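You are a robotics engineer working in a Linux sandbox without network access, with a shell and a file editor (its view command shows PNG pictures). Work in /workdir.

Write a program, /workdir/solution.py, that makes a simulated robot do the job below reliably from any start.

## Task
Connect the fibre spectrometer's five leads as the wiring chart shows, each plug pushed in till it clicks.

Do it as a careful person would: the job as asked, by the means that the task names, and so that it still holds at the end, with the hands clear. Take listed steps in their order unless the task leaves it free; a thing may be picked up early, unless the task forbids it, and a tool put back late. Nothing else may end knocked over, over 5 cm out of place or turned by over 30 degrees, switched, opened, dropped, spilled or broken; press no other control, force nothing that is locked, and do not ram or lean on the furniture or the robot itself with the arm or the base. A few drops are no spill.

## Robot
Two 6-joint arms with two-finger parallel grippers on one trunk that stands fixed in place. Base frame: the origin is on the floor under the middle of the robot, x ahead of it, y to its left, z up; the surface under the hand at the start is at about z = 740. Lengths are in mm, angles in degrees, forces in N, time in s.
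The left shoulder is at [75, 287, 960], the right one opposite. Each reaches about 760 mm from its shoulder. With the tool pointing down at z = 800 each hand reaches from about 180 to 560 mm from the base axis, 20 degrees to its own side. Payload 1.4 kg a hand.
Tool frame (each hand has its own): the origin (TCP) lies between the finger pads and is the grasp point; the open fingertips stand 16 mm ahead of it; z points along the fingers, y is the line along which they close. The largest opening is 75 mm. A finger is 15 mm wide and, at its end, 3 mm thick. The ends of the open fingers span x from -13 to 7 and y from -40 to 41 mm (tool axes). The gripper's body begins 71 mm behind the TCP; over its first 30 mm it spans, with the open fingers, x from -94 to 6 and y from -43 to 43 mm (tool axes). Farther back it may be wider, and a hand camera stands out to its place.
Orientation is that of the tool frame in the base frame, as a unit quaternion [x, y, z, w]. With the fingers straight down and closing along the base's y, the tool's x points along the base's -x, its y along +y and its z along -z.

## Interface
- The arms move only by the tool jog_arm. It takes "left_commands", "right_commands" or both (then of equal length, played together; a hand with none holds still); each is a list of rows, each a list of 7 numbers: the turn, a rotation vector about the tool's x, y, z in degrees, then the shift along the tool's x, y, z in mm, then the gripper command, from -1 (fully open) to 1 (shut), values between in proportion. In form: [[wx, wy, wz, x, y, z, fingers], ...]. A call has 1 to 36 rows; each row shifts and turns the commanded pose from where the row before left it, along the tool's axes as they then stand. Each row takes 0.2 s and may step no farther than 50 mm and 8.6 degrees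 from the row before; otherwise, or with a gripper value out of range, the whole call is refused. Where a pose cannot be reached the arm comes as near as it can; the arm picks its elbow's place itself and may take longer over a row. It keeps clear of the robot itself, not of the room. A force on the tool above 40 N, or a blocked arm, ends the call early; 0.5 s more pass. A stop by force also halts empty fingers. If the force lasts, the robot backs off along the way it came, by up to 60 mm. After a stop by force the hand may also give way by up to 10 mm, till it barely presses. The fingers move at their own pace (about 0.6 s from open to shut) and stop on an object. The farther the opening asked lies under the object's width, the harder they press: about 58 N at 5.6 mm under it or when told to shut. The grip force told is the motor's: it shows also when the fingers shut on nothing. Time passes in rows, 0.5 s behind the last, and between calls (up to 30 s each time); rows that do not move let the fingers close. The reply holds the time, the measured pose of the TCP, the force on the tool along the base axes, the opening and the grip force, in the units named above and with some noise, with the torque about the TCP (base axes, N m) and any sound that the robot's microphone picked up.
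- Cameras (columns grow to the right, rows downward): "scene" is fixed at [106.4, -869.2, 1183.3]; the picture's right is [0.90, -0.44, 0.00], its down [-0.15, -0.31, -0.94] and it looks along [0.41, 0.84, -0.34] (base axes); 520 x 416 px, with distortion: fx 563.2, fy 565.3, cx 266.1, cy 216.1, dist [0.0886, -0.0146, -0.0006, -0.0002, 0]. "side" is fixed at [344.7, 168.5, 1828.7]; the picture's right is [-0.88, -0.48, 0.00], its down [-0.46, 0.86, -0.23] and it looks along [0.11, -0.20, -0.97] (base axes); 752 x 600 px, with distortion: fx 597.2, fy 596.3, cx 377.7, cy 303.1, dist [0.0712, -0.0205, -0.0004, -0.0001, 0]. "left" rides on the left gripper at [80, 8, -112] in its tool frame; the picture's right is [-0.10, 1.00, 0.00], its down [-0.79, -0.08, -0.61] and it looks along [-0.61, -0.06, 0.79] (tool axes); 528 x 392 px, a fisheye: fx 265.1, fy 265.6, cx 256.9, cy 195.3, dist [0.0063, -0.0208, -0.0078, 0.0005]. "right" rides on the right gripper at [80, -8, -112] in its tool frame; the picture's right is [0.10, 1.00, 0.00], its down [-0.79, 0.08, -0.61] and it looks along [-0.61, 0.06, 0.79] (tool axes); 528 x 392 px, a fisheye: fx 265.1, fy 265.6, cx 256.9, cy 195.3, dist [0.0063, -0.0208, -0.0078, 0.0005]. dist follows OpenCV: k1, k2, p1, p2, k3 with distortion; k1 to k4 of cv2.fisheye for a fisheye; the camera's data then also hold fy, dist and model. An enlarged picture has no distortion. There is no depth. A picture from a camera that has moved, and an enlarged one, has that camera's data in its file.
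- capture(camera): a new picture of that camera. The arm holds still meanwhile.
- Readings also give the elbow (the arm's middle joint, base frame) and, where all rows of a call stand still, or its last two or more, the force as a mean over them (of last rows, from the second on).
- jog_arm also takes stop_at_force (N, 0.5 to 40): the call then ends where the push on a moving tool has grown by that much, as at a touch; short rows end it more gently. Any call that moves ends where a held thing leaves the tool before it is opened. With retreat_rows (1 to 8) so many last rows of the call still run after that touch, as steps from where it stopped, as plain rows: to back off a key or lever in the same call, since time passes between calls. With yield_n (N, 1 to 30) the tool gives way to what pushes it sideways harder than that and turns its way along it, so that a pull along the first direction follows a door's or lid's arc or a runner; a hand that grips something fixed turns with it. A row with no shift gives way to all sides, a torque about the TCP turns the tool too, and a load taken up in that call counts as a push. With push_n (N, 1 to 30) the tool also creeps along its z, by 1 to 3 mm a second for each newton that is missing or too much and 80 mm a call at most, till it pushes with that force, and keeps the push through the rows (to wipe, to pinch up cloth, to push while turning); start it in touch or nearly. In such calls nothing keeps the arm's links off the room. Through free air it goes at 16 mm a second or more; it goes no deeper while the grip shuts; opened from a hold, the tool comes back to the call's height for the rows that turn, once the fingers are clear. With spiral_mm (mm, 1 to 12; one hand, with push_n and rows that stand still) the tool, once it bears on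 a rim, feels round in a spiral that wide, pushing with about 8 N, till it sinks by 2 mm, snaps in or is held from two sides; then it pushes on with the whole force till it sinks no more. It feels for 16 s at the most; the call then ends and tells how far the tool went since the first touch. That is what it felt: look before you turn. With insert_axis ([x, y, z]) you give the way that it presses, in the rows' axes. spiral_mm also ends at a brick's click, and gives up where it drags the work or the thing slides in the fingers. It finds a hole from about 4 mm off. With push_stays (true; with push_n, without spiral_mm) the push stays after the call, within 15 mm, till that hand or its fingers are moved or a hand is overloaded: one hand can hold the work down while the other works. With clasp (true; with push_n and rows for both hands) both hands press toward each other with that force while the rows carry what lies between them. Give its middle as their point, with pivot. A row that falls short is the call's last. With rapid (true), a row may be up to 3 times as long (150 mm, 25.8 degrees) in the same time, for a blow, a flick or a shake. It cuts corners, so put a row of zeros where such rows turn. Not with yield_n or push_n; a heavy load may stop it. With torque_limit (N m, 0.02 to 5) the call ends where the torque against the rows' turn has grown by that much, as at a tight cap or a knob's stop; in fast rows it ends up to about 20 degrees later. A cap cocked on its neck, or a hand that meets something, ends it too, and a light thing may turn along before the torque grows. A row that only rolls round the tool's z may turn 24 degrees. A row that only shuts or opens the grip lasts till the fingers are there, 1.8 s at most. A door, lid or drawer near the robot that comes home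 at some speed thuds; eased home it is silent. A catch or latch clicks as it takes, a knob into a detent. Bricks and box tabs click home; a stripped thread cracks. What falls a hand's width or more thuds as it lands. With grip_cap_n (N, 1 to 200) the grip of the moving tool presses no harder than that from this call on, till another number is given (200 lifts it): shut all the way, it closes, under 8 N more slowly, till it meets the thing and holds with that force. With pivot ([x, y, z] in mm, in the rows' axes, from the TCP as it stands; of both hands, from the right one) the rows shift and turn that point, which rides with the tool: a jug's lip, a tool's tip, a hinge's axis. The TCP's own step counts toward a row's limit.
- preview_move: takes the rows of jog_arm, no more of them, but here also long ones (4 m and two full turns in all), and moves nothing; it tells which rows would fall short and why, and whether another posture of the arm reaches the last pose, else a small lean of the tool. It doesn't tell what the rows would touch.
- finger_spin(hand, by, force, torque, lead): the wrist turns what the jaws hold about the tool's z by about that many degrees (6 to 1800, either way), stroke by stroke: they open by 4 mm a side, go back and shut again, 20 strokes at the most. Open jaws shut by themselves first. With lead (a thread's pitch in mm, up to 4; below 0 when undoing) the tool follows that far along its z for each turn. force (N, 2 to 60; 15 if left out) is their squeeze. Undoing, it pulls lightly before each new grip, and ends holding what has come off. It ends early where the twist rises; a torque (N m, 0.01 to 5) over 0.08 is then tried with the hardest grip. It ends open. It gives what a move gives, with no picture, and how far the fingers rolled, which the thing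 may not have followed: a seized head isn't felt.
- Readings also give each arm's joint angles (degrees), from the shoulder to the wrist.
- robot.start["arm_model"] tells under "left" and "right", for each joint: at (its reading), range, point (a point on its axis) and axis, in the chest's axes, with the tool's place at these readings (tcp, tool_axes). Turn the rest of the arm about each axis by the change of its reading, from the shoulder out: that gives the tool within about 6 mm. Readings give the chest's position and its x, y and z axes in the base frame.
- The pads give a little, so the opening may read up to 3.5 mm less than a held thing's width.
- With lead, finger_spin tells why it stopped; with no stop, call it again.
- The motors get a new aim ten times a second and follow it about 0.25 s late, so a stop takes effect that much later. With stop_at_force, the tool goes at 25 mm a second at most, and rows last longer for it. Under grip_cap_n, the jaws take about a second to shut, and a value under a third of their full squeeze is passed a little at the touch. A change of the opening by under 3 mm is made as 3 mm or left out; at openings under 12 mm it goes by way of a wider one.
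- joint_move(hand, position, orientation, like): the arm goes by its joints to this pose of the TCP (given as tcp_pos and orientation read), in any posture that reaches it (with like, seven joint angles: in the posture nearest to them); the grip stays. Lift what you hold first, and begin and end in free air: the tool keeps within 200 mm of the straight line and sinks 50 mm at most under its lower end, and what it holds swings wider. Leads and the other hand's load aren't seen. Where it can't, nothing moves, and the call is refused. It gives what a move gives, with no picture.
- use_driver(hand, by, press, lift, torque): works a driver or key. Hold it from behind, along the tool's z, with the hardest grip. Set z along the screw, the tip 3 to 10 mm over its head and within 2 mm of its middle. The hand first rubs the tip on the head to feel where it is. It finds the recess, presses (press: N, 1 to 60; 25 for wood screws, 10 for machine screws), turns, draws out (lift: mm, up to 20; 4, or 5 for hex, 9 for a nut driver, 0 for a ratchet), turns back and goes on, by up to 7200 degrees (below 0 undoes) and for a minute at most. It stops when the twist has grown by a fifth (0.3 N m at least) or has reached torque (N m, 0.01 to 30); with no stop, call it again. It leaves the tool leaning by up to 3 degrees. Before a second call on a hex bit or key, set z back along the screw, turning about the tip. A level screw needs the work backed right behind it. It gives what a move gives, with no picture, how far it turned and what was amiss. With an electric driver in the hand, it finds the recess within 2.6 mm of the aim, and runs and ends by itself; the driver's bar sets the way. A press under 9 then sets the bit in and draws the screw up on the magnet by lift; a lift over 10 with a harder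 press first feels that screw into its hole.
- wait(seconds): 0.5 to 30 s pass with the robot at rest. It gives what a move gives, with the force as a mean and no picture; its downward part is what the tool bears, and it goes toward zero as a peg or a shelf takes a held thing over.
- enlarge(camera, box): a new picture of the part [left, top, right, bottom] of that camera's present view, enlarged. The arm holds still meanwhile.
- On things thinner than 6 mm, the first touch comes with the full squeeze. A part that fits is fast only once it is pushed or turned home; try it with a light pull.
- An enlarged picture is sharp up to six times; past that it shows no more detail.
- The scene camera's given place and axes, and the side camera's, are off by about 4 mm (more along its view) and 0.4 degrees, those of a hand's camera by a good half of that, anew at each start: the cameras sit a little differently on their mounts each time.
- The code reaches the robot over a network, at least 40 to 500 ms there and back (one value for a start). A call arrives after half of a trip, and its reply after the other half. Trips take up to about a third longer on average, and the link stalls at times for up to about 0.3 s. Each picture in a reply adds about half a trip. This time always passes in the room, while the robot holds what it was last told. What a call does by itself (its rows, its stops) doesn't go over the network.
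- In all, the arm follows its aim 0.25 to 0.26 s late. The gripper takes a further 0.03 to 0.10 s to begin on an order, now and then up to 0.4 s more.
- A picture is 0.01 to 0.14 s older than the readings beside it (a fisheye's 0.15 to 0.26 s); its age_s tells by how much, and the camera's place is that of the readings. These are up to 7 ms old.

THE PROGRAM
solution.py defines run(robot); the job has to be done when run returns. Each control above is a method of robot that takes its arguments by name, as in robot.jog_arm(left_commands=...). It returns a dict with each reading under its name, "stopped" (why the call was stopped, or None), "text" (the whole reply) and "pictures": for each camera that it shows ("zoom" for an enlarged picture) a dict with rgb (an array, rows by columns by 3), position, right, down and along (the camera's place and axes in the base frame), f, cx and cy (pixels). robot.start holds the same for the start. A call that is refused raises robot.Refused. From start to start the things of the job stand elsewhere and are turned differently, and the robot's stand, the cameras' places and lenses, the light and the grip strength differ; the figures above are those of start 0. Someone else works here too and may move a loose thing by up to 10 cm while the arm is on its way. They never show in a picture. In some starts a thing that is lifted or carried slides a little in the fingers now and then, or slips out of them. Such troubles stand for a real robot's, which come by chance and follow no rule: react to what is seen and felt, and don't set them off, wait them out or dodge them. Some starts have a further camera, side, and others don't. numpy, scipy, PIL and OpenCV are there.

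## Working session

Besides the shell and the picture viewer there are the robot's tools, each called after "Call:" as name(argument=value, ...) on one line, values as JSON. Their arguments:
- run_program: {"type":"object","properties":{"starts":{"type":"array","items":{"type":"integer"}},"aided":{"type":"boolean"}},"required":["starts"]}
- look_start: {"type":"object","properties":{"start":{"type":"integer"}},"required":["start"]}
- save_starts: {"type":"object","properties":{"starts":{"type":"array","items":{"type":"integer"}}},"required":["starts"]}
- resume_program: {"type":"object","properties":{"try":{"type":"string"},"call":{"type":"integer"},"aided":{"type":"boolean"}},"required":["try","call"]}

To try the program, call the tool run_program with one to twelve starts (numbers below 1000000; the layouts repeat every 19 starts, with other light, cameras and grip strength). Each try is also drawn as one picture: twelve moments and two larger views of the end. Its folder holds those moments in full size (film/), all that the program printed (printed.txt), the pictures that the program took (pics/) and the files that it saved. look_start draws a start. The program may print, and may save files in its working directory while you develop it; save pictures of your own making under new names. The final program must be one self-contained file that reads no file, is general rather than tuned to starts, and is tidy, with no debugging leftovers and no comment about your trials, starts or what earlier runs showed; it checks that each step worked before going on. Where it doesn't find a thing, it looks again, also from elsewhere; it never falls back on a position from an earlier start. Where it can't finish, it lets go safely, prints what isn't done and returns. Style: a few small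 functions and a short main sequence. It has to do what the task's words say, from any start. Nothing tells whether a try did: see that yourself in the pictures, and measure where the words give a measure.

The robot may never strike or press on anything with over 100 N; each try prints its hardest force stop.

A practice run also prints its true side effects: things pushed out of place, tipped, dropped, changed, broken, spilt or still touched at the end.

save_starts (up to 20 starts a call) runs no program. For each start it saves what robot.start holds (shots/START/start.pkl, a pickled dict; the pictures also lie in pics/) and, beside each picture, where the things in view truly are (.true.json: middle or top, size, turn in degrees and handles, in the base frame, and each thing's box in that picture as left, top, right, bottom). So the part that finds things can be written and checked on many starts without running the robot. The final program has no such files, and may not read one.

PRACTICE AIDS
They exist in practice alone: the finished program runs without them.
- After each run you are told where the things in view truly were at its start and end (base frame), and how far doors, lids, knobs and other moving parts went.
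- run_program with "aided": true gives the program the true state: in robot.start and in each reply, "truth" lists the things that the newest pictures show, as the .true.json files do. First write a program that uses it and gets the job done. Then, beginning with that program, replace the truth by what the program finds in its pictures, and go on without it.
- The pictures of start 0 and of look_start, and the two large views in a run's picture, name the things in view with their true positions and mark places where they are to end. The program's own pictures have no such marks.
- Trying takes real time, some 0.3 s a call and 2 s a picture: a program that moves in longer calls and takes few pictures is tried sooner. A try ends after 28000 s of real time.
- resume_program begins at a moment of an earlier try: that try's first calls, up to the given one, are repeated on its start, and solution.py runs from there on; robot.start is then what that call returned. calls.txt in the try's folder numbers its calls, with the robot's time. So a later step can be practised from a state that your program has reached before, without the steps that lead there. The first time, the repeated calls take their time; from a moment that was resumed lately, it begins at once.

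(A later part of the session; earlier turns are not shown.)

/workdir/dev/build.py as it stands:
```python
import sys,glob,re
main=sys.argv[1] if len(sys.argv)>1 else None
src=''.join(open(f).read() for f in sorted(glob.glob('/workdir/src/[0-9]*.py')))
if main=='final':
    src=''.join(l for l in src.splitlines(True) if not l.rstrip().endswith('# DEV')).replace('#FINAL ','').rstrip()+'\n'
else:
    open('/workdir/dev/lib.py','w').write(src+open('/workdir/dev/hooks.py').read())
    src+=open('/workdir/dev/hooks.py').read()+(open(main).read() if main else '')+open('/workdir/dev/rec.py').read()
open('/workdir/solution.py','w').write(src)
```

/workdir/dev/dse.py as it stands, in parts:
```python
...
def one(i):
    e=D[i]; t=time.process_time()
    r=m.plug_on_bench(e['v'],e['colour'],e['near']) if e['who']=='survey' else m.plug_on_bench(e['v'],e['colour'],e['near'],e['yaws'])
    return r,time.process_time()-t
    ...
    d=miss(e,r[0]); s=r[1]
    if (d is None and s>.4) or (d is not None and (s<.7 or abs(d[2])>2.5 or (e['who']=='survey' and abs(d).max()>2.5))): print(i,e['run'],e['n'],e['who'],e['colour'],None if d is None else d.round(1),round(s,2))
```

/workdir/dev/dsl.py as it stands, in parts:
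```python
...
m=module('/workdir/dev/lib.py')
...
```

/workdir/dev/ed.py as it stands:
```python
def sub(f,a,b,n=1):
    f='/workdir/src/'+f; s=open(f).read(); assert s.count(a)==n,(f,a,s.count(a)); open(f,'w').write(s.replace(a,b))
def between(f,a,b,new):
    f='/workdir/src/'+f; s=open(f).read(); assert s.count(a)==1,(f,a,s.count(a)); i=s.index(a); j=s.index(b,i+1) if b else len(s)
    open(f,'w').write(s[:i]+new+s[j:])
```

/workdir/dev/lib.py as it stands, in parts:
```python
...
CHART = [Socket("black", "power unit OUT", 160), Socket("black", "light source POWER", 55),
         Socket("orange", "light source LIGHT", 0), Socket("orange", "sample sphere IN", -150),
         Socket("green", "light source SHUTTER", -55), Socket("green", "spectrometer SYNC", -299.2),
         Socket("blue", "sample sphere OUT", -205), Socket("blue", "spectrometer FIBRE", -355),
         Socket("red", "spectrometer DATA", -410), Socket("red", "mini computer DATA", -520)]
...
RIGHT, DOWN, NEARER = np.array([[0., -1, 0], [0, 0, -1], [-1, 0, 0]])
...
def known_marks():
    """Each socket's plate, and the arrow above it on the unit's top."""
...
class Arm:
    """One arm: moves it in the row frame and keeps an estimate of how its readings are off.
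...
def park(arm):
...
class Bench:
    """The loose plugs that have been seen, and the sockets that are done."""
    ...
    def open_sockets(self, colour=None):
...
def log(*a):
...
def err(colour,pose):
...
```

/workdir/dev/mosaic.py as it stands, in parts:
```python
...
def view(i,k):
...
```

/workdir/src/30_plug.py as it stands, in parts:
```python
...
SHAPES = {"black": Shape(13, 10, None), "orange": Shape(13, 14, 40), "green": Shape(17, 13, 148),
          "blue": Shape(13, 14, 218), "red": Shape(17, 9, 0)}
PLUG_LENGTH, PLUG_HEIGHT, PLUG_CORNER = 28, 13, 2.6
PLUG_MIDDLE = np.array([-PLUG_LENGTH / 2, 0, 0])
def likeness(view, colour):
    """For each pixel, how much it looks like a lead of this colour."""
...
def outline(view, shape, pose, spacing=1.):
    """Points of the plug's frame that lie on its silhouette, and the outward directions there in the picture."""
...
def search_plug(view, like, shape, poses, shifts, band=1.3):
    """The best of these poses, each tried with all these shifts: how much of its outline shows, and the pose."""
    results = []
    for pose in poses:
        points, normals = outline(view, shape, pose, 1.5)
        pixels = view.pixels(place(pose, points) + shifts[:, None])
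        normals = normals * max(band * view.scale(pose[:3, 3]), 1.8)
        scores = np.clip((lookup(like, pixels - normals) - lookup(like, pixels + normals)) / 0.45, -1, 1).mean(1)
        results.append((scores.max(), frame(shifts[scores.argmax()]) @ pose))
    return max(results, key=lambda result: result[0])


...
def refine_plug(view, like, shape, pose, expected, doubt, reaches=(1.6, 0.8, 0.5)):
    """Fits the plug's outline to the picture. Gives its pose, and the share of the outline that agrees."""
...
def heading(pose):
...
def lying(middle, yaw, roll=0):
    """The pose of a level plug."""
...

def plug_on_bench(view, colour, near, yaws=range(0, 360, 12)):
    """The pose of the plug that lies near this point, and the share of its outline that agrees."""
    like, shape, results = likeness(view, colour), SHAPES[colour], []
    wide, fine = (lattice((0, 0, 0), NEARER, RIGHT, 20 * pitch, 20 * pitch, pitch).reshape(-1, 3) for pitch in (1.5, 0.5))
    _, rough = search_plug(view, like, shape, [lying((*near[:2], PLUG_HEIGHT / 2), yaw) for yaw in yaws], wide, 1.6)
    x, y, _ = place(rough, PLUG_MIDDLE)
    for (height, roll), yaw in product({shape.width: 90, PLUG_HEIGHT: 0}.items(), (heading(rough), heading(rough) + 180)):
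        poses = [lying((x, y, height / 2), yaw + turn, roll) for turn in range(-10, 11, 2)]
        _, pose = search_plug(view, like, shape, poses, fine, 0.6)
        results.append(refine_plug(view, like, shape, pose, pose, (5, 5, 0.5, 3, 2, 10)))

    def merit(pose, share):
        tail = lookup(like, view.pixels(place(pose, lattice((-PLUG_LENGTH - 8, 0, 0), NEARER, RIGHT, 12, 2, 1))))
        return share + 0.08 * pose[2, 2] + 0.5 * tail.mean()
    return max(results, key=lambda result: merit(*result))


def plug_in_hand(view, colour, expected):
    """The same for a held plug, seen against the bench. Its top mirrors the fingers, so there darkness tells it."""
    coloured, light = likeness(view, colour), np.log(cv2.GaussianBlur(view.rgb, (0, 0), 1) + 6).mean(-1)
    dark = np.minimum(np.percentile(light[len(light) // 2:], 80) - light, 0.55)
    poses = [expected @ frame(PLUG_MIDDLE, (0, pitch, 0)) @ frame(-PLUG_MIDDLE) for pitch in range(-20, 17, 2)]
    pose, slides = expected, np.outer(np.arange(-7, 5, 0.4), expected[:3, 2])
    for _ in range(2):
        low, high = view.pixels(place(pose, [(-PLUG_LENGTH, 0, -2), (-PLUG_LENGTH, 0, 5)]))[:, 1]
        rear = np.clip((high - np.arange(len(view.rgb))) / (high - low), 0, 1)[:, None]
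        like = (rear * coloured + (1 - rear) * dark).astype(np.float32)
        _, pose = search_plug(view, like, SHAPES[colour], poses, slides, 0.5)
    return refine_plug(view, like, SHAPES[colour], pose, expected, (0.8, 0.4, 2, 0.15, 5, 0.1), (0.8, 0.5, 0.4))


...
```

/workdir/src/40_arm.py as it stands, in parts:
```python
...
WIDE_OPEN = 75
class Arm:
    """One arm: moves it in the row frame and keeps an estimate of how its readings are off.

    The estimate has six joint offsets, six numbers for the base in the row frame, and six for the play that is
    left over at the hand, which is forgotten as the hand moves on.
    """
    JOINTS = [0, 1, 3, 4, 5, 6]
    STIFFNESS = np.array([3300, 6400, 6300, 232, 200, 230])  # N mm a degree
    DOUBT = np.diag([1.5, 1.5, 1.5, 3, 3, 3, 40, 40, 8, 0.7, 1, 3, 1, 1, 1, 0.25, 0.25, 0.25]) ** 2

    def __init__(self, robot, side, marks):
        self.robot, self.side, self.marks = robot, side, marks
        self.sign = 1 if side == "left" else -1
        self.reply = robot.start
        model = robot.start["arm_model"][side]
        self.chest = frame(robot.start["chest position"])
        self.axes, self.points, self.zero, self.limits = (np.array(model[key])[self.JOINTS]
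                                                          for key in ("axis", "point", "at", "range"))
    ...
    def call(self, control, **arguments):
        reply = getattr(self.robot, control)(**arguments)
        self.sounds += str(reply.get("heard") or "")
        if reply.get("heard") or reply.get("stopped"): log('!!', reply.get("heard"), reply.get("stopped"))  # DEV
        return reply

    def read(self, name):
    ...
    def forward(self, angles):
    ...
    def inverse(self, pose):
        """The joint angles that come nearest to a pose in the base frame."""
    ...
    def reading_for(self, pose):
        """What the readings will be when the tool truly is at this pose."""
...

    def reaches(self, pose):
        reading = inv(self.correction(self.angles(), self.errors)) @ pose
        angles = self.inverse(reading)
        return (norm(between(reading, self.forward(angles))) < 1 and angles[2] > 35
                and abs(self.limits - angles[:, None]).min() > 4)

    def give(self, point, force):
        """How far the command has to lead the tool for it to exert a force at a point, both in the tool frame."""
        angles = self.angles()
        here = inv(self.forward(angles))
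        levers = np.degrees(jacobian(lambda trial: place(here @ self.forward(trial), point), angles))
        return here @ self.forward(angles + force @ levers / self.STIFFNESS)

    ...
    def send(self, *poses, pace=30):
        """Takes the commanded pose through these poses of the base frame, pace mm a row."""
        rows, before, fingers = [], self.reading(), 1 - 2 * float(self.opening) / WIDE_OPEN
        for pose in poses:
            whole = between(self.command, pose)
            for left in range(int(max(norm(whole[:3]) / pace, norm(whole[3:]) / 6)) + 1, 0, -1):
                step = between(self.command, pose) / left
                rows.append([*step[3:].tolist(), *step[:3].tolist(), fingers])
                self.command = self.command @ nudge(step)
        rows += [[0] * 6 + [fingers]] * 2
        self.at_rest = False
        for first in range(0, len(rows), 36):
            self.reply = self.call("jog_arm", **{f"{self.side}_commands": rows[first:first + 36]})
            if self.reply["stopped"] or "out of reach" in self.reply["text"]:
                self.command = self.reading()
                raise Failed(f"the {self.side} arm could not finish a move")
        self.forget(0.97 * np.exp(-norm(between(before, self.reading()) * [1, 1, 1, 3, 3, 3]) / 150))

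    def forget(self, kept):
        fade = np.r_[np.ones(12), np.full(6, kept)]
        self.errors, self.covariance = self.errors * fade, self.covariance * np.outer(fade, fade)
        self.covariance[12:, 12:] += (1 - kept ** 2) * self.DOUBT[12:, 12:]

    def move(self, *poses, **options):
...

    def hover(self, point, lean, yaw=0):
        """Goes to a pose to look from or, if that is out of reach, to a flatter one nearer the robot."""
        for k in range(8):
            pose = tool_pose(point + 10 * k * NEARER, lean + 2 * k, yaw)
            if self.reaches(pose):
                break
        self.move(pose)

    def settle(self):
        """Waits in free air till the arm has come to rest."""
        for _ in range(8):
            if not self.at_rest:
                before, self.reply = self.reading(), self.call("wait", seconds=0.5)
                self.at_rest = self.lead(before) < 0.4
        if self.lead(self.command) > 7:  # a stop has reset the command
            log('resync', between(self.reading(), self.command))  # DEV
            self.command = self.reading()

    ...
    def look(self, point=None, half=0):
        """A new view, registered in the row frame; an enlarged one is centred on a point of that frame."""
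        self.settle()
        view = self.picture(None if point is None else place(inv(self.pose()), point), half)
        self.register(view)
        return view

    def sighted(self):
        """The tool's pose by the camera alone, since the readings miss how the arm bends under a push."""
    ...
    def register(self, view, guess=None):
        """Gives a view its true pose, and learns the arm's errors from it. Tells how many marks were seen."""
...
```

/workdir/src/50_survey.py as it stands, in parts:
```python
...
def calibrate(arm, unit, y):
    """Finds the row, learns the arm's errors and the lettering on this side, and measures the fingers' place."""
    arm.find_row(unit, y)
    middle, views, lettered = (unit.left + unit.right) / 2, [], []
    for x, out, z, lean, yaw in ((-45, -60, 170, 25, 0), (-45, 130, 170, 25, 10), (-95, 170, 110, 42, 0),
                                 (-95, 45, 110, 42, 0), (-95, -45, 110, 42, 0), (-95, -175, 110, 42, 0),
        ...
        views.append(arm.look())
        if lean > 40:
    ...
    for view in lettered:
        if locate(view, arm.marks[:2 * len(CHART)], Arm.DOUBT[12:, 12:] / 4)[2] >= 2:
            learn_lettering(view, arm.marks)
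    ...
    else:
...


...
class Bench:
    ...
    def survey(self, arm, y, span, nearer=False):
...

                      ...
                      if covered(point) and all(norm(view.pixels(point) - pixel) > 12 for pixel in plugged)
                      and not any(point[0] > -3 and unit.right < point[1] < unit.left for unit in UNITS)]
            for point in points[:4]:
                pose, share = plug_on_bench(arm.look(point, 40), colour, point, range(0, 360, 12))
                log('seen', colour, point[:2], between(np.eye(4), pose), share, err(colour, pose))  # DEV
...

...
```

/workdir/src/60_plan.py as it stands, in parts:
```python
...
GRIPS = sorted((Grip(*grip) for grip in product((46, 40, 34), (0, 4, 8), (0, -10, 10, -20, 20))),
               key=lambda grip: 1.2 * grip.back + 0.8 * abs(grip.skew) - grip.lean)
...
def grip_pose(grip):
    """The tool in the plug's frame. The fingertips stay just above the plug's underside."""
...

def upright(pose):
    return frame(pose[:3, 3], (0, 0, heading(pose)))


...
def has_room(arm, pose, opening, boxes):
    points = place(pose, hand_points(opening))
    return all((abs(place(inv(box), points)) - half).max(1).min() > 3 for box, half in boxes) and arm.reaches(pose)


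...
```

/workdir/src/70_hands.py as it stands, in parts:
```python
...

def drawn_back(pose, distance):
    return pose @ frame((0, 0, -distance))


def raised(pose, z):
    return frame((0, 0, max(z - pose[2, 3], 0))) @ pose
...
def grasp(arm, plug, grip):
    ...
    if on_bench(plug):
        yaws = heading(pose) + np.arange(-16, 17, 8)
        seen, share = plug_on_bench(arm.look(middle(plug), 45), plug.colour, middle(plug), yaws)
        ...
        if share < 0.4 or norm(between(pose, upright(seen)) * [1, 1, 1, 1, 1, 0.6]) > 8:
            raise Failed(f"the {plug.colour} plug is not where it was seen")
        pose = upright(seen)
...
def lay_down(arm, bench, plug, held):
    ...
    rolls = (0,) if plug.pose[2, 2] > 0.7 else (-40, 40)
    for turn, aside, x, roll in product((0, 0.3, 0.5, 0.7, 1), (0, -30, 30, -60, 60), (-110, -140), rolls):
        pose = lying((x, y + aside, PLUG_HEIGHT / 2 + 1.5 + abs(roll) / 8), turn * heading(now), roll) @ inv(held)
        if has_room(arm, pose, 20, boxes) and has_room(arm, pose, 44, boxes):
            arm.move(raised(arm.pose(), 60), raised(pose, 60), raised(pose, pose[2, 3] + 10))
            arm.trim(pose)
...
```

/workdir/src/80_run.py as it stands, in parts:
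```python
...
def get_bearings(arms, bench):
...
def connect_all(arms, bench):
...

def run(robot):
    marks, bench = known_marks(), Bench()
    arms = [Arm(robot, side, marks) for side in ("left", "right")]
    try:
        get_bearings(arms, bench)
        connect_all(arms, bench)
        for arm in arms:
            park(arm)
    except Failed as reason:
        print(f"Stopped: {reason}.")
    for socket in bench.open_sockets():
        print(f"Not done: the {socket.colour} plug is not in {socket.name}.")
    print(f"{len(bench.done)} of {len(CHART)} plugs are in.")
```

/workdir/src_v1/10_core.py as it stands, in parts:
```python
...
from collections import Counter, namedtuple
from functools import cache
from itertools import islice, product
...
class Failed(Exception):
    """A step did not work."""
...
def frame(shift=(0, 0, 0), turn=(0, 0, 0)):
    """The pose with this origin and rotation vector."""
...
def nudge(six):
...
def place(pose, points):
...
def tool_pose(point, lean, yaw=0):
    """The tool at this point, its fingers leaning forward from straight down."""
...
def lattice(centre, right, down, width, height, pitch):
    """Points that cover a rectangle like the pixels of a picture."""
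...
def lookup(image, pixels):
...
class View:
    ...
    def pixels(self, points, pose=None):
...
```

```bash
cd /workdir/dev; cat > e1.py <<'E'
from ed import *
sub('10_core.py','from functools import cache','from contextlib import suppress\nfrom functools import cache')
between('30_plug.py','def plug_on_bench','def plug_in_hand','''def plug_on_bench(view, colour, near):
    """The pose of the plug that lies near this point, seen from above, and the share of its outline that agrees."""
    like, shape, results = likeness(view, colour), SHAPES[colour], []
    shifts = lattice((0, 0, 0), NEARER, RIGHT, 10, 10, 0.5).reshape(-1, 3)
    poses = [lying((*near[:2], PLUG_HEIGHT / 2), yaw) for yaw in range(0, 360, 12)]
    rough = search_plug(view, like, shape, poses, 3 * shifts, 1.6)
    x, y, _ = place(rough, PLUG_MIDDLE)
    for (height, roll), flip in product({shape.width: 90, PLUG_HEIGHT: 0}.items(), (0, 180)):
        poses = [lying((x, y, height / 2), heading(rough) + flip + turn, roll) for turn in range(-10, 11, 2)]
        pose = search_plug(view, like, shape, poses, shifts, 0.6)
        pose, share = refine_plug(view, like, shape, pose, pose, (5, 5, 0.5, 3, 2, 10))
        spine = lookup(like, view.pixels(place(pose, lattice((-22, 0, 0), RIGHT, NEARER, 2, 44, 1)))) - np.median(like)
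        share *= np.median(spine) > 0.25
        results.append((share + 0.08 * pose[2, 2] + 0.5 * spine[PLUG_LENGTH + 2:].mean(), pose, share))
    return max(results, key=lambda result: result[0])[1:]


def plug_close_up(view, colour, expected):
    """The same for a plug that lies just before the fingers."""
    like, shape = likeness(view, colour), SHAPES[colour]
    middle = place(expected, PLUG_MIDDLE)
    poses = [frame(middle, (0, 0, turn)) @ frame(-middle) @ expected for turn in range(-12, 13, 3)]
    shifts = lattice((0, 0, 0), *view.pose[:3, :2].T, 36, 20, 1).reshape(-1, 3)
    pose = search_plug(view, like, shape, poses, shifts, 1)
    return refine_plug(view, like, shape, pose, expected, (2, 2, 2, 3, 2, 10))


''')
sub('30_plug.py','each tried with all these shifts: how much of its outline shows, and the pose."""','each tried with all these shifts, by the contrast along its outline."""')
sub('30_plug.py','''@ pose))
    return max(results, key=lambda result: result[0])
''','''@ pose))
    return max(results, key=lambda result: result[0])[1]
''')
sub('30_plug.py','_, pose = search_plug','pose = search_plug',2)
sub('40_arm.py','''    DOUBT = np.diag([1.5, 1.5, 1.5, 3, 3, 3, 40, 40, 8, 0.7, 1, 3, 1, 1, 1, 0.25, 0.25, 0.25]) ** 2
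''','''    PLAY = np.diag([0] * 12 + [1.5, 2, 1.5, 0.4, 0.3, 0.4]) ** 2
    DOUBT = np.diag([1.5, 1.5, 1.5, 3, 3, 3, 40, 40, 8, 0.7, 1, 3] + [0] * 6) ** 2 + PLAY
''')
sub('40_arm.py','''        reply = getattr(self.robot, control)(**arguments)
''','''        try:
            reply = getattr(self.robot, control)(**arguments)
        except self.robot.Refused as refusal:
            raise Failed(f"{control} was refused ({refusal})") from refusal
''')
between('40_arm.py','    def reaches(','    def give(','''    def row(self, step):
        return [*step[3:].tolist(), *step[:3].tolist(), 1 - 2 * float(self.opening) / WIDE_OPEN]

    def reaches(self, pose):
        """Whether the arm gets there with its elbow well bent, and clear of the trunk."""
        reading = self.reading_for(pose)
        angles, rows = self.inverse(reading), {f"{self.side}_commands": [self.row(between(self.command, reading))]}
        return (norm(between(reading, self.forward(angles))) < 1 and angles[2] > 50
                and abs(self.limits - angles[:, None]).min() > 4
                and (reading[0, 3] > 380 or "robot's body" not in self.call("preview_move", **rows)["text"]))

''')
between('40_arm.py','        rows, before, fingers =','        self.at_rest = False','''        rows, before = [], self.reading()
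        for pose in poses:
            whole = between(self.command, pose)
            for left in range(int(max(norm(whole[:3]) / pace, norm(whole[3:]) / 6)) + 1, 0, -1):
                step = between(self.command, pose) / left
                rows.append(self.row(step))
                self.command = self.command @ nudge(step)
        rows += [self.row(np.zeros(6))] * 2
''')
sub('40_arm.py','''        self.errors, self.covariance = self.errors * fade, self.covariance * np.outer(fade, fade)
        self.covariance[12:, 12:] += (1 - kept ** 2) * self.DOUBT[12:, 12:]
''','''        self.errors = self.errors * fade
        self.covariance = self.covariance * np.outer(fade, fade) + (1 - kept ** 2) * self.PLAY
''')
between('40_arm.py','    def hover(','    def settle(','''    def hover(self, point, lean, yaw=0):
        """Goes to a pose to look from or, if that is out of reach, to one nearer the middle of the arm's range."""
        inward = 1 if place(inv(self.base), point)[0] > 350 or lean < 20 else -1
        for k in inward * np.arange(10):
            pose = tool_pose(point + 8 * k * NEARER, lean + 2 * k, yaw)
            if self.reaches(pose):
                break
        with suppress(Failed):
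            self.move(pose)

''')
sub('40_arm.py','''        self.register(view)
        return view

    def sighted''','''        if self.register(view) < 3 and point is None:
            self.covariance = self.covariance + 16 * self.PLAY
            log('wider', self.register(view), view.step)  # DEV
            #FINAL self.register(view)
        return view

    def sighted''')
sub('50_survey.py','Arm.DOUBT[12:, 12:] / 4','Arm.PLAY[12:, 12:] / 10')
sub('50_survey.py','colour, point, range(0, 360, 12))','colour, point)')
sub('50_survey.py','unit.right < point[1] < unit.left for','unit.right - 9 < point[1] < unit.left + 9 for')
sub('60_plan.py','''    return all((abs(place(inv(box), points)) - half).max(1).min() > 3 for box, half in boxes) and arm.reaches(pose)
''','''    return (all((abs(place(inv(box), points)) - half).max(1).min() > 3 for box, half in boxes)
            and arm.reaches(drawn_back(pose, 50)) and arm.reaches(pose))
''')
sub('70_hands.py','''def drawn_back(pose, distance):
    return pose @ frame((0, 0, -distance))


''','')
sub('60_plan.py','''def upright(pose):''','''def drawn_back(pose, distance):
    return pose @ frame((0, 0, -distance))


def upright(pose):''')
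between('70_hands.py','        yaws = heading(pose)','            raise Failed(f"the {plug.colour} plug is not where','''        seen, share = plug_close_up(arm.look(middle(plug), 50), plug.colour, plug.pose)
        log('close', between(pose, seen), share, err(plug.colour, seen))  # DEV
        if share < 0.45 or norm(between(pose, upright(seen)) / (20, 20, 7, 1, 1, 20)) > 1:
''')
between('70_hands.py','    for turn, aside, x, roll in','            arm.move(raised(arm.pose(), 60)','''    for turn, x, aside, roll in product((0, 0.3, 0.5, 0.7, 1), (-110, -140, -85, -60), (0, -30, 30, -60, 60), rolls):
        pose = lying((x, y + aside, PLUG_HEIGHT / 2 + 1.5 + abs(roll) / 8), turn * heading(now), roll) @ inv(held)
        again = lying((x, y + aside, PLUG_HEIGHT / 2), 0) @ grip_pose(GRIPS[0])
        if has_room(arm, pose, 20, boxes) and has_room(arm, pose, 44, boxes) and has_room(arm, again, 28, boxes):
''')
E
cp -r ../src ../src_v2; python3 e1.py && python3 build.py && python3 lint.py; python3 - <<'E'
import re
s=open('dse.py').read()
s=s.replace("m.plug_on_bench(e['v'],e['colour'],e['near'],e['yaws'])","m.plug_close_up(e['v'],e['colour'],m.lying(e['near'],e['T'][1] if e['T'] else e['yaws'][2]))").replace("(e['who']=='survey' and abs(d).max()>2.5)","abs(d).max()>2.5").replace("round(s,2))","round(s,2),r[0][2,3].round(1))")
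open('dse.py','w').write(s)
E
OMP_NUM_THREADS=1 OPENBLAS_NUM_THREADS=1 python3 dse.py
```

```text
unused []
time 0.15674850753868205
1 013_start0 31 survey black [-0.4 -0.3 -1.5] 0.69 7.4
26 013_start0 308 survey blue None 0.75 7.2
31 013_start0 352 survey black None 0.57 6.8
37 013_start0 434 survey orange None 1.0 8.9
45 013_start0 513 grasp orange [ 3.1 -0.7  0.3] 1.0 5.9
47 013_start0 566 survey blue [-1.4 -0.5 -1.3] 0.7 6.2
118 015_start1 423 survey black None 0.46 6.4
133 015_start1 596 survey black None 0.42 6.4
142 015_start1 641 survey black None 0.44 6.6
143 015_start1 652 survey black [ 0.2  0.8 -0.3] 0.68 5.8
156 015_start1 701 survey black None 0.41 6.6
163 015_start10 54 survey black None 0.4 6.5
202 015_start3 40 survey black [-0.4  0.4  2.6] 0.77 6.6
225 015_start3 283 grasp blue [-0.2 -9.2 -0.4] 0.81 9.1
233 015_start3 340 grasp blue [-1.3  1.3 -0.4] 0.54 8.0
238 015_start3 407 grasp orange [-4.5 -7.2 -0.8] 0.86 8.4
245 015_start3 465 grasp orange [-3.3 -5.9 -0.6] 0.87 8.3
249 015_start3 479 grasp orange [-3.3 -6.5 -0.8] 0.92 7.9
250 015_start3 530 survey black [ 0.3 -0.2 -0. ] 0.68 5.4
258 015_start3 578 grasp black [ 1.9  3.3 -0.8] 0.97 5.5
263 015_start3 669 grasp orange [-10.1  -8.8  -0.7] 0.74 7.3
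265 015_start3 681 grasp orange [-11.1  -5.5  -1.1] 0.93 9.4
267 015_start3 693 grasp orange [-9.6 -7.1 -0.4] 0.99 8.7
269 015_start3 705 grasp orange [-9.7 -6.3 -0.5] 0.86 9.0
271 015_start3 717 grasp orange [-9.9 -8.5 -0.3] 0.86 7.9
299 015_start4 317 survey black None 0.46 6.6
```

```bash
cd /workdir/dev; cat > e1.py <<'E'
from ed import *
sub('30_plug.py','share *= np.median(spine) > 0.25','share *= np.median(spine) > (0.45 if shape.hue is None else 0.25)')
between('80_run.py','def run(robot):',None,'''def run(robot):
    marks, bench = known_marks(), Bench()
    arms = [Arm(robot, side, marks) for side in ("left", "right")]
    try:
        get_bearings(arms, bench)
        connect_all(arms, bench)
    except Failed as reason:
        print(f"Stopped: {reason}.")
    for arm in arms:
        with suppress(Failed):
            park(arm)
    for socket in bench.open_sockets():
        print(f"Not done: the {socket.colour} plug is not in {socket.name}.")
    print(f"{len(bench.done)} of {len(CHART)} plugs are in.")
''')
E
python3 e1.py && python3 build.py && python3 lint.py; OMP_NUM_THREADS=1 OPENBLAS_NUM_THREADS=1 python3 dse.py | grep survey
```

```text
unused []
1 013_start0 31 survey black [-0.4 -0.3 -1.5] 0.69 7.4
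26 013_start0 308 survey blue None 0.75 7.2
37 013_start0 434 survey orange None 1.0 8.9
47 013_start0 566 survey blue [-1.4 -0.5 -1.3] 0.7 6.2
118 015_start1 423 survey black None 0.46 6.4
133 015_start1 596 survey black None 0.42 6.4
142 015_start1 641 survey black None 0.44 6.6
143 015_start1 652 survey black [ 0.2  0.8 -0.3] 0.68 5.8
156 015_start1 701 survey black None 0.41 6.6
202 015_start3 40 survey black [-0.4  0.4  2.6] 0.77 6.6
250 015_start3 530 survey black [ 0.3 -0.2 -0. ] 0.68 5.4
299 015_start4 317 survey black None 0.46 6.6
```

Call:
run_program(starts=[15,6,2,5,11,16], aided=true)

```text
start 15: the program ran to its end; ended at 997 s after 788 calls; force stops 0; side effects: none; picture: runs/017_start15/film.png
truly, at the start (base frame, mm): power lead middle [294.0, 145.0, 743.0]; black plug middle [414.0, 187.0, 746.0], turned -93.0 degrees; black plug middle [409.0, 92.0, 746.0], turned -93.0 degrees; fibre lead middle [286.0, -31.0, 743.0]; orange plug middle [385.0, 52.0, 746.0], turned -72.0 degrees; orange plug middle [415.0, -40.0, 746.0], turned -72.0 degrees; shutter lead middle [258.0, -105.0, 744.0]; green plug middle [345.0, -14.0, 746.0], turned -65.0 degrees; green plug middle [389.0, -98.0, 746.0], turned -66.0 degrees; fibre lead middle [308.0, -200.0, 743.0]; blue plug middle [427.0, -155.0, 746.0], turned -88.0 degrees; blue plug middle [429.0, -251.0, 746.0], turned -89.0 degrees; data lead middle [265.0, -386.0, 743.0]; red plug middle [392.0, -375.0, 746.0], turned -107.0 degrees; red plug middle [363.0, -467.0, 746.0], turned -107.0 degrees
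truly, at the end (base frame, mm): power lead middle [325.0, 196.0, 758.0]; black plug middle [441.0, 245.0, 780.0], turned -90.0 degrees; black plug middle [441.0, 140.0, 780.0], turned -90.0 degrees; fibre lead middle [328.0, 4.0, 756.0]; orange plug middle [443.0, 85.0, 780.0], turned -90.0 degrees; orange plug middle [443.0, -65.0, 780.0], turned -90.0 degrees; shutter lead middle [337.0, -95.0, 757.0]; green plug middle [442.0, 30.0, 780.0], turned -90.0 degrees; green plug middle [441.0, -214.0, 780.0], turned -91.0 degrees; fibre lead middle [327.0, -192.0, 758.0]; blue plug middle [443.0, -119.0, 780.0], turned -90.0 degrees; blue plug middle [443.0, -270.0, 780.0], turned -90.0 degrees; data lead middle [325.0, -386.0, 758.0]; red plug middle [440.0, -325.0, 780.0], turned -89.0 degrees; red plug middle [440.0, -435.0, 780.0], turned -90.0 degrees
10 of 10 plugs are in.

start 6: the program ran to its end; ended at 687 s after 707 calls; force stops 1, the hardest at 40 N; side effects: none; picture: runs/017_start6/film.png
truly, at the start (base frame, mm): power lead middle [229.0, 479.0, 742.0]; black plug middle [356.0, 492.0, 746.0], turned -106.0 degrees; black plug middle [329.0, 400.0, 746.0], turned -106.0 degrees; fibre lead middle [257.0, 263.0, 743.0]; orange plug middle [379.0, 305.0, 746.0], turned -93.0 degrees; orange plug middle [374.0, 209.0, 746.0], turned -93.0 degrees; shutter lead middle [306.0, 62.0, 743.0]; green plug middle [405.0, 146.0, 746.0], turned -72.0 degrees; green plug middle [435.0, 54.0, 746.0], turned -72.0 degrees; fibre lead middle [329.0, -106.0, 743.0]; blue plug middle [425.0, -19.0, 746.0], turned -69.0 degrees; blue plug middle [459.0, -108.0, 746.0], turned -69.0 degrees; data lead middle [373.0, -348.0, 743.0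]; red plug middle [452.0, -249.0, 746.0], turned -61.0 degrees; red plug middle [499.0, -333.0, 746.0], turned -61.0 degrees
truly, at the end (base frame, mm): power lead middle [375.0, 397.0, 759.0]; black plug middle [489.0, 445.0, 780.0], turned -90.0 degrees; black plug middle [490.0, 340.0, 780.0], turned -90.0 degrees; fibre lead middle [402.0, 237.0, 766.0]; orange plug middle [493.0, 285.0, 780.0], turned -90.0 degrees; orange plug middle [493.0, 135.0, 780.0], turned -91.0 degrees; shutter lead middle [388.0, 112.0, 757.0]; green plug middle [492.0, 230.0, 780.0], turned -90.0 degrees; green plug middle [492.0, -15.0, 780.0], turned -91.0 degrees; fibre lead middle [377.0, 2.0, 758.0]; blue plug middle [493.0, 81.0, 780.0], turned -90.0 degrees; blue plug middle [493.0, -70.0, 780.0], turned -90.0 degrees; data lead middle [376.0, -177.0, 758.0]; red plug middle [490.0, -125.0, 780.0], turned -90.0 degrees; red plug middle [490.0, -235.0, 780.0], turned -90.0 degrees
Trying again: the left arm could not finish a move.
Trying again: the left arm could not finish a move.
10 of 10 plugs are in.

start 2: the program ran to its end; ended at 1353 s after 872 calls; force stops 1, the hardest at 40 N; side effects: none; picture: runs/017_start2/film.png
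truly, at the start (base frame, mm): power lead middle [310.0, 377.0, 743.0]; black plug middle [421.0, 439.0, 746.0], turned -83.0 degrees; black plug middle [433.0, 344.0, 746.0], turned -83.0 degrees; fibre lead middle [403.0, 276.0, 743.0]; orange plug middle [523.0, 326.0, 746.0], turned -89.0 degrees; orange plug middle [524.0, 230.0, 746.0], turned -89.0 degrees; shutter lead middle [366.0, 87.0, 743.0]; green plug middle [485.0, 135.0, 746.0], turned -90.0 degrees; green plug middle [485.0, 39.0, 746.0], turned -90.0 degrees; fibre lead middle [355.0, -83.0, 743.0]; blue plug middle [457.0, -3.0, 746.0], turned -74.0 degrees; blue plug middle [484.0, -96.0, 746.0], turned -74.0 degrees; data lead middle [270.0, -105.0, 742.0]; red plug middle [397.0, -106.0, 746.0], turned -113.0 degrees; red plug middle [359.0, -194.0, 746.0], turned -113.0 degrees
truly, at the end (base frame, mm): power lead middle [430.0, 339.0, 753.0]; black plug middle [540.0, 395.0, 780.0], turned -90.0 degrees; black plug middle [540.0, 289.0, 779.0], turned -88.0 degrees; fibre lead middle [431.0, 186.0, 750.0]; orange plug middle [536.0, 316.0, 746.0], turned -50.0 degrees; orange plug middle [542.0, 85.0, 780.0], turned -90.0 degrees; shutter lead middle [438.0, 59.0, 756.0]; green plug middle [542.0, 180.0, 780.0], turned -90.0 degrees; green plug middle [542.0, -65.0, 780.0], turned -91.0 degrees; fibre lead middle [428.0, -56.0, 757.0]; blue plug middle [543.0, 31.0, 780.0], turned -90.0 degrees; blue plug middle [543.0, -120.0, 780.0], turned -90.0 degrees; data lead middle [426.0, -224.0, 758.0]; red plug middle [540.0, -175.0, 780.0], turned -91.0 degrees; red plug middle [540.0, -285.0, 780.0], turned -90.0 degrees
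Trying again: the fingers did not close on the orange plug alone.
Not done: the orange plug is not in light source LIGHT.
9 of 10 plugs are in.

start 5: the program ran to its end; ended at 1149 s after 714 calls; force stops 0; side effects: none; picture: runs/017_start5/film.png
truly, at the start (base frame, mm): power lead middle [286.0, 291.0, 742.0]; black plug middle [351.0, 400.0, 746.0], turned -53.0 degrees; black plug middle [409.0, 323.0, 746.0], turned -53.0 degrees; fibre lead middle [377.0, 286.0, 743.0]; orange plug middle [490.0, 333.0, 746.0], turned -84.0 degrees; orange plug middle [499.0, 237.0, 746.0], turned -84.0 degrees; shutter lead middle [377.0, 49.0, 743.0]; green plug middle [484.0, 122.0, 746.0], turned -78.0 degrees; green plug middle [504.0, 28.0, 746.0], turned -78.0 degrees; fibre lead middle [403.0, -123.0, 743.0]; blue plug middle [524.0, -78.0, 746.0], turned -91.0 degrees; blue plug middle [522.0, -174.0, 746.0], turned -91.0 degrees; data lead middle [353.0, -276.0, 743.0]; red plug middle [447.0, -191.0, 746.0], turned -70.0 degrees; red plug middle [480.0, -281.0, 746.0], turned -70.0 degrees
truly, at the end (base frame, mm): power lead middle [426.0, 333.0, 756.0]; black plug middle [539.0, 395.0, 780.0], turned -90.0 degrees; black plug middle [539.0, 290.0, 780.0], turned -90.0 degrees; fibre lead middle [429.0, 168.0, 757.0]; orange plug middle [543.0, 235.0, 780.0], turned -90.0 degrees; orange plug middle [543.0, 85.0, 780.0], turned -90.0 degrees; shutter lead middle [439.0, 60.0, 755.0]; green plug middle [542.0, 180.0, 780.0], turned -89.0 degrees; green plug middle [542.0, -65.0, 780.0], turned -90.0 degrees; fibre lead middle [426.0, -48.0, 759.0]; blue plug middle [543.0, 31.0, 781.0], turned -90.0 degrees; blue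 plug middle [542.0, -120.0, 780.0], turned -90.0 degrees; data lead middle [425.0, -235.0, 758.0]; red plug middle [540.0, -175.0, 780.0], turned -90.0 degrees; red plug middle [539.0, -285.0, 780.0], turned -90.0 degrees
10 of 10 plugs are in.

start 11: the program ran to its end; ended at 762 s after 660 calls; force stops 0; side effects: none; picture: runs/017_start11/film.png
truly, at the start (base frame, mm): power lead middle [322.0, 303.0, 743.0]; black plug middle [384.0, 414.0, 746.0], turned -51.0 degrees; black plug middle [444.0, 339.0, 746.0], turned -51.0 degrees; fibre lead middle [283.0, 133.0, 743.0]; orange plug middle [409.0, 104.0, 746.0], turned -125.0 degrees; orange plug middle [354.0, 25.0, 746.0], turned -125.0 degrees; shutter lead middle [239.0, -71.0, 743.0]; green plug middle [361.0, -28.0, 746.0], turned -92.0 degrees; green plug middle [357.0, -124.0, 746.0], turned -92.0 degrees; fibre lead middle [292.0, -118.0, 743.0]; blue plug middle [416.0, -82.0, 746.0], turned -96.0 degrees; blue plug middle [407.0, -177.0, 746.0], turned -96.0 degrees; data lead middle [339.0, -426.0, 743.0]; red plug middle [421.0, -329.0, 746.0], turned -62.0 degrees; red plug middle [465.0, -414.0, 746.0], turned -62.0 degrees
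truly, at the end (base frame, mm): power lead middle [376.0, 288.0, 758.0]; black plug middle [491.0, 345.0, 780.0], turned -90.0 degrees; black plug middle [491.0, 240.0, 780.0], turned -90.0 degrees; fibre lead middle [377.0, 112.0, 757.0]; orange plug middle [493.0, 185.0, 780.0], turned -90.0 degrees; orange plug middle [493.0, 35.0, 780.0], turned -90.0 degrees; shutter lead middle [387.0, 11.0, 759.0]; green plug middle [491.0, 130.0, 780.0], turned -89.0 degrees; green plug middle [492.0, -115.0, 780.0], turned -90.0 degrees; fibre lead middle [378.0, -100.0, 755.0]; blue plug middle [493.0, -19.0, 780.0], turned -90.0 degrees; blue plug middle [493.0, -170.0, 780.0], turned -90.0 degrees; data lead middle [376.0, -277.0, 758.0]; red plug middle [490.0, -225.0, 780.0], turned -90.0 degrees; red plug middle [490.0, -335.0, 780.0], turned -90.0 degrees
10 of 10 plugs are in.

start 16: the program ran to its end; ended at 699 s after 599 calls; force stops 0; side effects: none; picture: runs/017_start16/film.png
truly, at the start (base frame, mm): power lead middle [263.0, 419.0, 741.0]; black plug middle [389.0, 434.0, 746.0], turned -106.0 degrees; black plug middle [363.0, 341.0, 746.0], turned -106.0 degrees; fibre lead middle [283.0, 254.0, 742.0]; orange plug middle [410.0, 280.0, 746.0], turned -100.0 degrees; orange plug middle [393.0, 185.0, 746.0], turned -100.0 degrees; shutter lead middle [314.0, 25.0, 743.0]; green plug middle [444.0, 7.0, 746.0], turned -120.0 degrees; green plug middle [392.0, -76.0, 746.0], turned -116.0 degrees; fibre lead middle [372.0, -69.0, 743.0]; blue plug middle [501.0, -62.0, 746.0], turned -109.0 degrees; blue plug middle [471.0, -153.0, 746.0], turned -109.0 degrees; data lead middle [394.0, -337.0, 743.0]; red plug middle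 [494.0, -259.0, 746.0], turned -74.0 degrees; red plug middle [520.0, -351.0, 746.0], turned -74.0 degrees
truly, at the end (base frame, mm): power lead middle [426.0, 347.0, 759.0]; black plug middle [541.0, 395.0, 780.0], turned -90.0 degrees; black plug middle [541.0, 290.0, 780.0], turned -90.0 degrees; fibre lead middle [427.0, 163.0, 757.0]; orange plug middle [543.0, 235.0, 780.0], turned -90.0 degrees; orange plug middle [543.0, 85.0, 780.0], turned -90.0 degrees; shutter lead middle [437.0, 61.0, 759.0]; green plug middle [542.0, 180.0, 780.0], turned -90.0 degrees; green plug middle [542.0, -65.0, 780.0], turned -90.0 degrees; fibre lead middle [428.0, -47.0, 756.0]; blue plug middle [543.0, 31.0, 780.0], turned -90.0 degrees; blue plug middle [543.0, -120.0, 780.0], turned -90.0 degrees; data lead middle [425.0, -226.0, 758.0]; red plug middle [540.0, -175.0, 780.0], turned -90.0 degrees; red plug middle [539.0, -285.0, 780.0], turned -90.0 degrees
10 of 10 plugs are in.
```

```bash
cd /workdir; python3 dev/brief.py 017_start15 017_start6 017_start2 017_start5 017_start11 017_start16 | cut -c1-420
```

```text
017_start15
140 r red (-91,-552,-17) G40,0,0 DATA c(1,-0,-0 1.0) h(0,0.4,-1 0.7) !snap F18@0.8(-12,-7) k-0.4/1.0
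190 r red (-62,-460,-18) G46,0,0 DATA c(1,-1,1 0.9) h(-0,-0.7,-1 0.8) F15@-6.2(-7,-7) h(0,-0.1,0 0.7) F15@-4.6(-12,-3) h(0,-0.1,0 0.7) F15@-8.8(-15,2) h(-0,0.0,0 0.7) !snap F18@-1.1(-11,-5) k-0.8/1.0
317 r blue (-27,-336,1) G46,0,0 FIBRE c(-0,0,-0 1.0) h(-0,-0.6,-1 0.7) !snap F15@1.4(-13,-3) k0.1/1.0
368 r green (-67,-184,25) G46,0,0 SYNC c(2,-0,-0 1.0) h(-0,0.6,-1 0.7) !snap F15@0.5(-13,1) k-1.1/1.0
415 r blue (-32,-242,8) G46,0,0 OUT c(1,0,-0 1.0) h(0,-0.1,-1 0.7) !snap F18@1.8(-23,6) k0.1/1.0
466 r orange (-42,-125,18) G46,0,0 IN c(2,-0,-0 1.0) h(0,0.8,-1 0.7) !snap F15@2.0(-12,-2) k0.0/1.0
515 l black (-39,103,-3) G46,0,0 OUT c(0,-0,0 0.9) h(0,-0.3,-1 0.6) !snap F18@2.9(-15,-1) k1.7/0.8
565 l black (-44,7,-3) G46,0,0 POWER c(1,-0,-0 0.8) h(0,1.1,-1 0.6) !snap F15@3.0(-14,-1) k1.6/0.9
615 l orange (-72,-34,18) G46,0,0 LIGHT c(2,0,-0 0.9) h(1,0.2,-1 0.7) !snap F21@2.2(-28,7) k0.1/1.0
684 l green (-110,-100,32) G40,0,10 SHUTTER c(-2,1,-0 1.0) h(3,-0.0,-1 0.7) F9@-11.6(-12,2) h(0,-0.0,0 0.7) !snap F15@1.5(-18,1) k-0.1/1.0 k1.5/0.7 k1.2/0.8 k-0.1/1.0 k-0.1/1.0 k-0.3/1.0 k-0.1/1.0 k-1.2/1.0 k-0.1/1.0 k-0.8/1.0 k-0.5/1.0 [788 real 1166.0 cpu 64.89]
017_start6
110 l black (-149,208,-16) G46,0,0 OUT c(2,-0,0 0.9) h(-0,0.3,-1 0.6) !snap F21@1.3(-17,-2) k0.9/0.8
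162 l black (-175,115,-13) G46,0,0 POWER c(2,0,-0 0.8) h(-2,-0.3,-1 0.6) [193 FAILED the left arm could not finish a move]
202 l orange (-128,20,-3) G40,0,0 LIGHT c(1,-0,-0 0.9) h(1,-1.2,-1 0.5) !snap F18@2.4(-18,-0) k-0.1/1.0
250 r blue (-48,-394,20) G46,0,0 FIBRE c(1,1,-0 1.0) h(-1,0.4,0 0.7) !snap F18@0.5(-22,5) k0.0/1.0
296 r red (-52,-534,29) G46,0,0 DATA c(2,0,0 1.0) h(-0,0.0,-0 0.8) !snap F18@0.4(-15,-3) k0.1/1.0
342 r red (-4,-612,-12) G46,0,10 DATA c(-1,-0,0 1.0) h(0,-0.2,-0 0.8) !snap F18@1.4(-11,-4) k0.2/1.0
403 l orange (-133,-76,-3) G40,0,0 IN c(3,-0,-0 0.8) h(0,0.7,-1 0.5) !snap F21@2.8(-23,1) k0.3/1.0
453 l green (-101,-140,19) G46,0,0 SHUTTER c(1,-0,0 0.8) h(0,-0.4,-1 0.6) !snap F15@0.6(-13,-2) k-0.6/1.0
497 l green (-69,-228,-9) G46,0,0 SYNC c(1,-0,-0 1.0) h(-0,0.1,-1 0.7) !snap F12@2.8(-13,1) k0.3/0.9
542 l blue (-82,-303,2) G46,0,0 OUT c(2,-0,0 0.9) !None stopped in row 1 (left hand): the force on the tool pas [561 FAILED the left arm could not finish a move]
572 l blue (-77,-304,2) G46,4,0 OUT c(3,-1,0 0.8) h(-1,0.8,-0 0.7) !snap F15@1.7(-17,3) k0.1/1.0
624 l black (-112,165,5) G46,4,0 POWER c(2,0,1 0.9) h(-0,0.1,-1 0.5) !snap F18@1.5(-14,-4) k-0.5/0.8 k1.4/0.8 k-0.9/0.8 k-0.2/1.0 k-0.9/1.0 k-0.3/1.0 k0.1/0.9 k-0.0/1.0 k-0.1/0.9 k-0.0/1.0 k0.2/1.0 [707 real 867.64 cpu 63.31]
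017_start2
102 l black (-133,204,7) G46,0,0 OUT c(2,0,1 0.9) h(0,0.4,-1 0.7) !snap F15@1.8(-15,1) k1.2/0.7
146 l black (-121,109,7) G46,0,0 POWER c(1,1,0 0.9) h(-1,-0.3,0 0.7) !snap F21@1.8(-20,-0) k-0.1/0.9
193 l orange (-32,-5,1) G46,0,0 IN c(1,0,-0 1.0) h(-1,0.2,-0 0.7) !snap F12@-0.2(-12,1) k-0.6/1.0
234 l green (-69,-100,0) G46,0,0 SHUTTER c(-1,-0,0 0.9) h(-0,0.8,-1 0.7) !snap F18@0.6(-19,2) k-0.2/1.0
287 r red (-157,-341,-23) G46,0,0 DATA c(2,1,0 0.9) h(-0,0.2,-1 0.7) !snap F24@1.4(-25,0) k0.1/1.0
336 r blue (-73,-331,16) G46,0,0 FIBRE c(2,1,0 0.9) h(1,-0.4,-2 0.5) !snap stopped in row 4 (right hand): the force on the tool pa k0.0/0.9
384 r green (-69,-196,-0) G46,0,0 SYNC [386 resync [ 5.49 -1.56 -4.15 -0.37 1.16 -0.74]] c(-1,-0,-0 1.0) h(-0,-0.4,-1 0.7) !snap F12@1.0(-13,1) k-0.4/1.0
425 r blue (-100,-239,13) G46,0,0 OUT c(4,1,0 0.8) h(-1,-0.0,-1 0.5) !snap F12@2.1(-16,3) k0.1/1.0
467 l orange (-30,87,36) G46,16,-35 SHIFT c(-1,1,-1 1.0) [481 FAILED the fingers did not close on the orange plug alone] k- k-
520 r red (-181,-458,-75) G40,0,0 DATA c(3,0,0 0.9) h(0,-0.5,-1 0.7) !snap F15@1.8(-15,2) k0.2/0.9 k- k- [665 wider 0 [0. 0. 0. 0. 0. 0.]] k- k- k- [819 wider 0 [0. 0. 0. 0. 0. 0.]] k- [872 real 1350.54 cpu 127.21]
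017_start5
97 r red (-74,-516,20) G46,0,0 DATA c(2,0,-0 1.0) h(-1,-0.7,-1 0.7) !snap F21@0.7(-12,-5) k-0.8/1.0
147 r blue (-35,-408,-1) G46,0,0 FIBRE c(2,0,-0 0.9) h(-0,0.1,-1 0.6) !snap F12@0.8(-13,1) k-0.9/1.0
190 r red (-107,-425,19) G46,0,0 DATA c(1,0,-0 1.0) h(-1,-0.5,-1 0.7) !snap F18@1.4(-12,-3) k0.2/1.0
239 l black (-147,89,39) G46,0,0 POWER c(1,-1,-2 0.9) h(1,0.2,-1 0.7) !snap F15@0.6(-12,-1) k-1.2/0.9
282 l orange (-57,2,6) G46,0,0 IN c(3,-0,-0 1.0) h(-2,0.6,-1 0.7) !snap F15@0.7(-16,2) k-0.1/1.0
326 l green (-72,-113,13) G46,0,0 SHUTTER c(0,-0,0 0.9) h(1,0.1,-0 0.7) !snap F18@1.5(-20,1) k0.1/1.0
371 l orange (-65,93,47) G46,0,0 LIGHT c(1,-0,0 1.0) h(0,1.2,-1 0.7) F24@0.4(-31,7) k-0.1/1.0
416 l orange (-14,0,-0) G60,-3,0 LIGHT F33@-0.3(-29,1) k0.0/1.0
460 r blue (-33,-312,-9) G30,0,0 SHIFT c(1,-0,-0 1.0)
477 r green (-51,-208,7) G46,0,0 SYNC c(1,1,-0 1.0) h(-0,-0.6,-1 0.7) F15@-10.5(-22,7) h(0,-0.0,-0 0.7) !snap F12@2.2(-12,1) k0.1/1.0
544 r blue (-110,-279,2) G46,0,0 OUT c(3,0,-0 0.9) h(0,-0.9,-0 0.6) !snap F21@3.4(-22,3) k0.3/1.0 k-2.5/0.1 [630 wider 2 [-1.08 0.75 0.67 -0.14 0.01 0.02]]
633 l black (-205,168,55) G46,0,0 OUT c(0,-2,-2 0.9) h(2,-0.4,-1 0.6) !snap F15@0.3(-13,-3) k1.2/0.7 k1.1/0.6 k-1.5/0.9 k-0.0/1.0 k-0.1/1.0 k-0.3/1.0 k0.1/1.0 k-0.0/0.9 k-1.4/1.0 k0.2/1.0 k-1.1/1.0 [714 real 1223.94 cpu 67.38]
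017_start11
106 r red (-83,-514,28) G46,0,0 DATA c(2,0,-0 1.0) h(-1,1.0,0 0.7) !snap F15@-0.5(-17,4) k0.1/1.0
154 r blue (-100,-362,-6) G46,0,0 FIBRE c(2,0,-0 1.0) h(-1,0.8,-1 0.6) !snap F15@1.7(-15,1) k0.1/1.0
198 r red (-38,-595,-8) G46,0,0 DATA c(2,0,0 1.0) h(-1,-0.2,-0 0.7) !snap F18@0.8(-15,-1) k0.0/1.0
245 l black (-60,155,39) G46,0,0 POWER c(2,-0,-0 0.9) h(2,0.7,-1 0.6) !snap F21@2.2(-17,-5) k1.5/0.8
295 l orange (-98,-80,-35) G46,0,0 LIGHT c(-0,-0,-0 0.9) h(2,-0.3,0 0.6) !snap F18@1.9(-21,4) k-0.1/1.0
346 l orange (-152,-159,-35) G46,0,0 IN c(0,-1,0 0.9) h(3,0.0,0 0.6) !snap F15@2.0(-12,-2) k0.1/1.0
394 l black (-120,230,41) G46,0,0 OUT [397 wider 0 [0. 0. 0. 0. 0. 0.]] c(3,3,-2 0.9) h(2,-0.5,-1 0.6) !snap F15@2.1(-12,-4) k1.5/0.7
477 l green (-145,-214,-2) G40,0,-20 SHUTTER c(-0,-0,-0 1.0) h(4,0.5,-3 0.6) !snap F24@-2.2(-23,-1) k-0.7/1.0
531 r blue (-90,-266,-10) G46,0,0 OUT c(2,-0,-0 1.0) h(-2,0.8,-1 0.7) !snap F15@0.4(-17,2) k-0.3/1.0
580 l green (-146,-291,-87) G46,0,0 SYNC [583 wider 12 [ 6.79 -2.77 -6.03 0.06 -0.01 0.66]] c(-2,-0,0 1.0) h(3,0.9,-0 0.7) !snap F12@0.6(-11,1) k0.2/1.0 k1.6/0.7 k1.5/0.8 k-0.1/1.0 k-1.2/1.0 k-0.2/1.0 k-0.4/0.8 k0.0/1.0 k-0.1/1.0 k-0.1/1.0 k0.1/0.9 [660 real 878.78 cpu 59.14]
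017_start16
99 l black (-165,199,-16) G46,0,0 OUT c(2,-0,0 1.0) h(0,0.4,-1 0.7) !snap F18@2.5(-17,-3) k1.7/0.8
146 l orange (-147,46,-10) G46,0,0 LIGHT c(2,-0,0 1.0) h(0,-0.7,-1 0.7) !snap F18@2.8(-20,4) k0.1/1.0
193 l orange (-164,-50,-7) G46,0,0 IN c(2,-0,0 1.0) h(-1,-0.5,-1 0.7) !snap F12@2.3(-13,3) k0.0/1.0
239 l black (-190,105,-27) G46,0,0 POWER c(2,-0,0 0.9) h(0,-0.8,-1 0.7) !snap F15@2.4(-13,-1) k1.5/0.8
283 r blue (-86,-387,-19) G46,0,0 FIBRE c(3,1,0 0.8) h(-1,-0.2,-1 0.6) !snap F18@2.4(-22,3) k0.2/1.0
328 r red (-60,-493,16) G46,0,0 DATA c(2,-0,-0 1.0) h(-0,0.6,-1 0.8) !snap F18@0.7(-11,-5) k-0.0/1.0
373 r red (-33,-583,-3) G46,0,0 DATA c(1,0,-0 0.9) h(0,0.4,-1 0.7) !snap F18@0.3(-11,-3) k-1.0/1.0
427 l green (-112,-227,-30) G46,0,0 SHUTTER c(2,-1,1 1.0) h(0,0.8,-1 0.7) !snap F18@1.7(-14,-3) k0.1/1.0
474 l blue (-55,-295,-23) G46,0,0 OUT c(3,-1,1 1.0) h(-1,0.8,-1 0.7) !snap F15@1.1(-13,-0) k-0.2/1.0
520 l green (-156,-298,-84) G46,0,0 SYNC c(2,-1,0 0.9) h(0,1.3,-1 0.7) !snap F12@1.4(-12,4) k0.2/1.0 k1.5/0.7 k1.5/0.9 k-0.1/1.0 k-0.1/1.0 k-0.3/1.0 k-0.4/1.0 k-0.0/0.9 k-0.2/1.0 k-0.3/1.0 k-1.0/1.0 [599 real 835.6 cpu 59.95]
```

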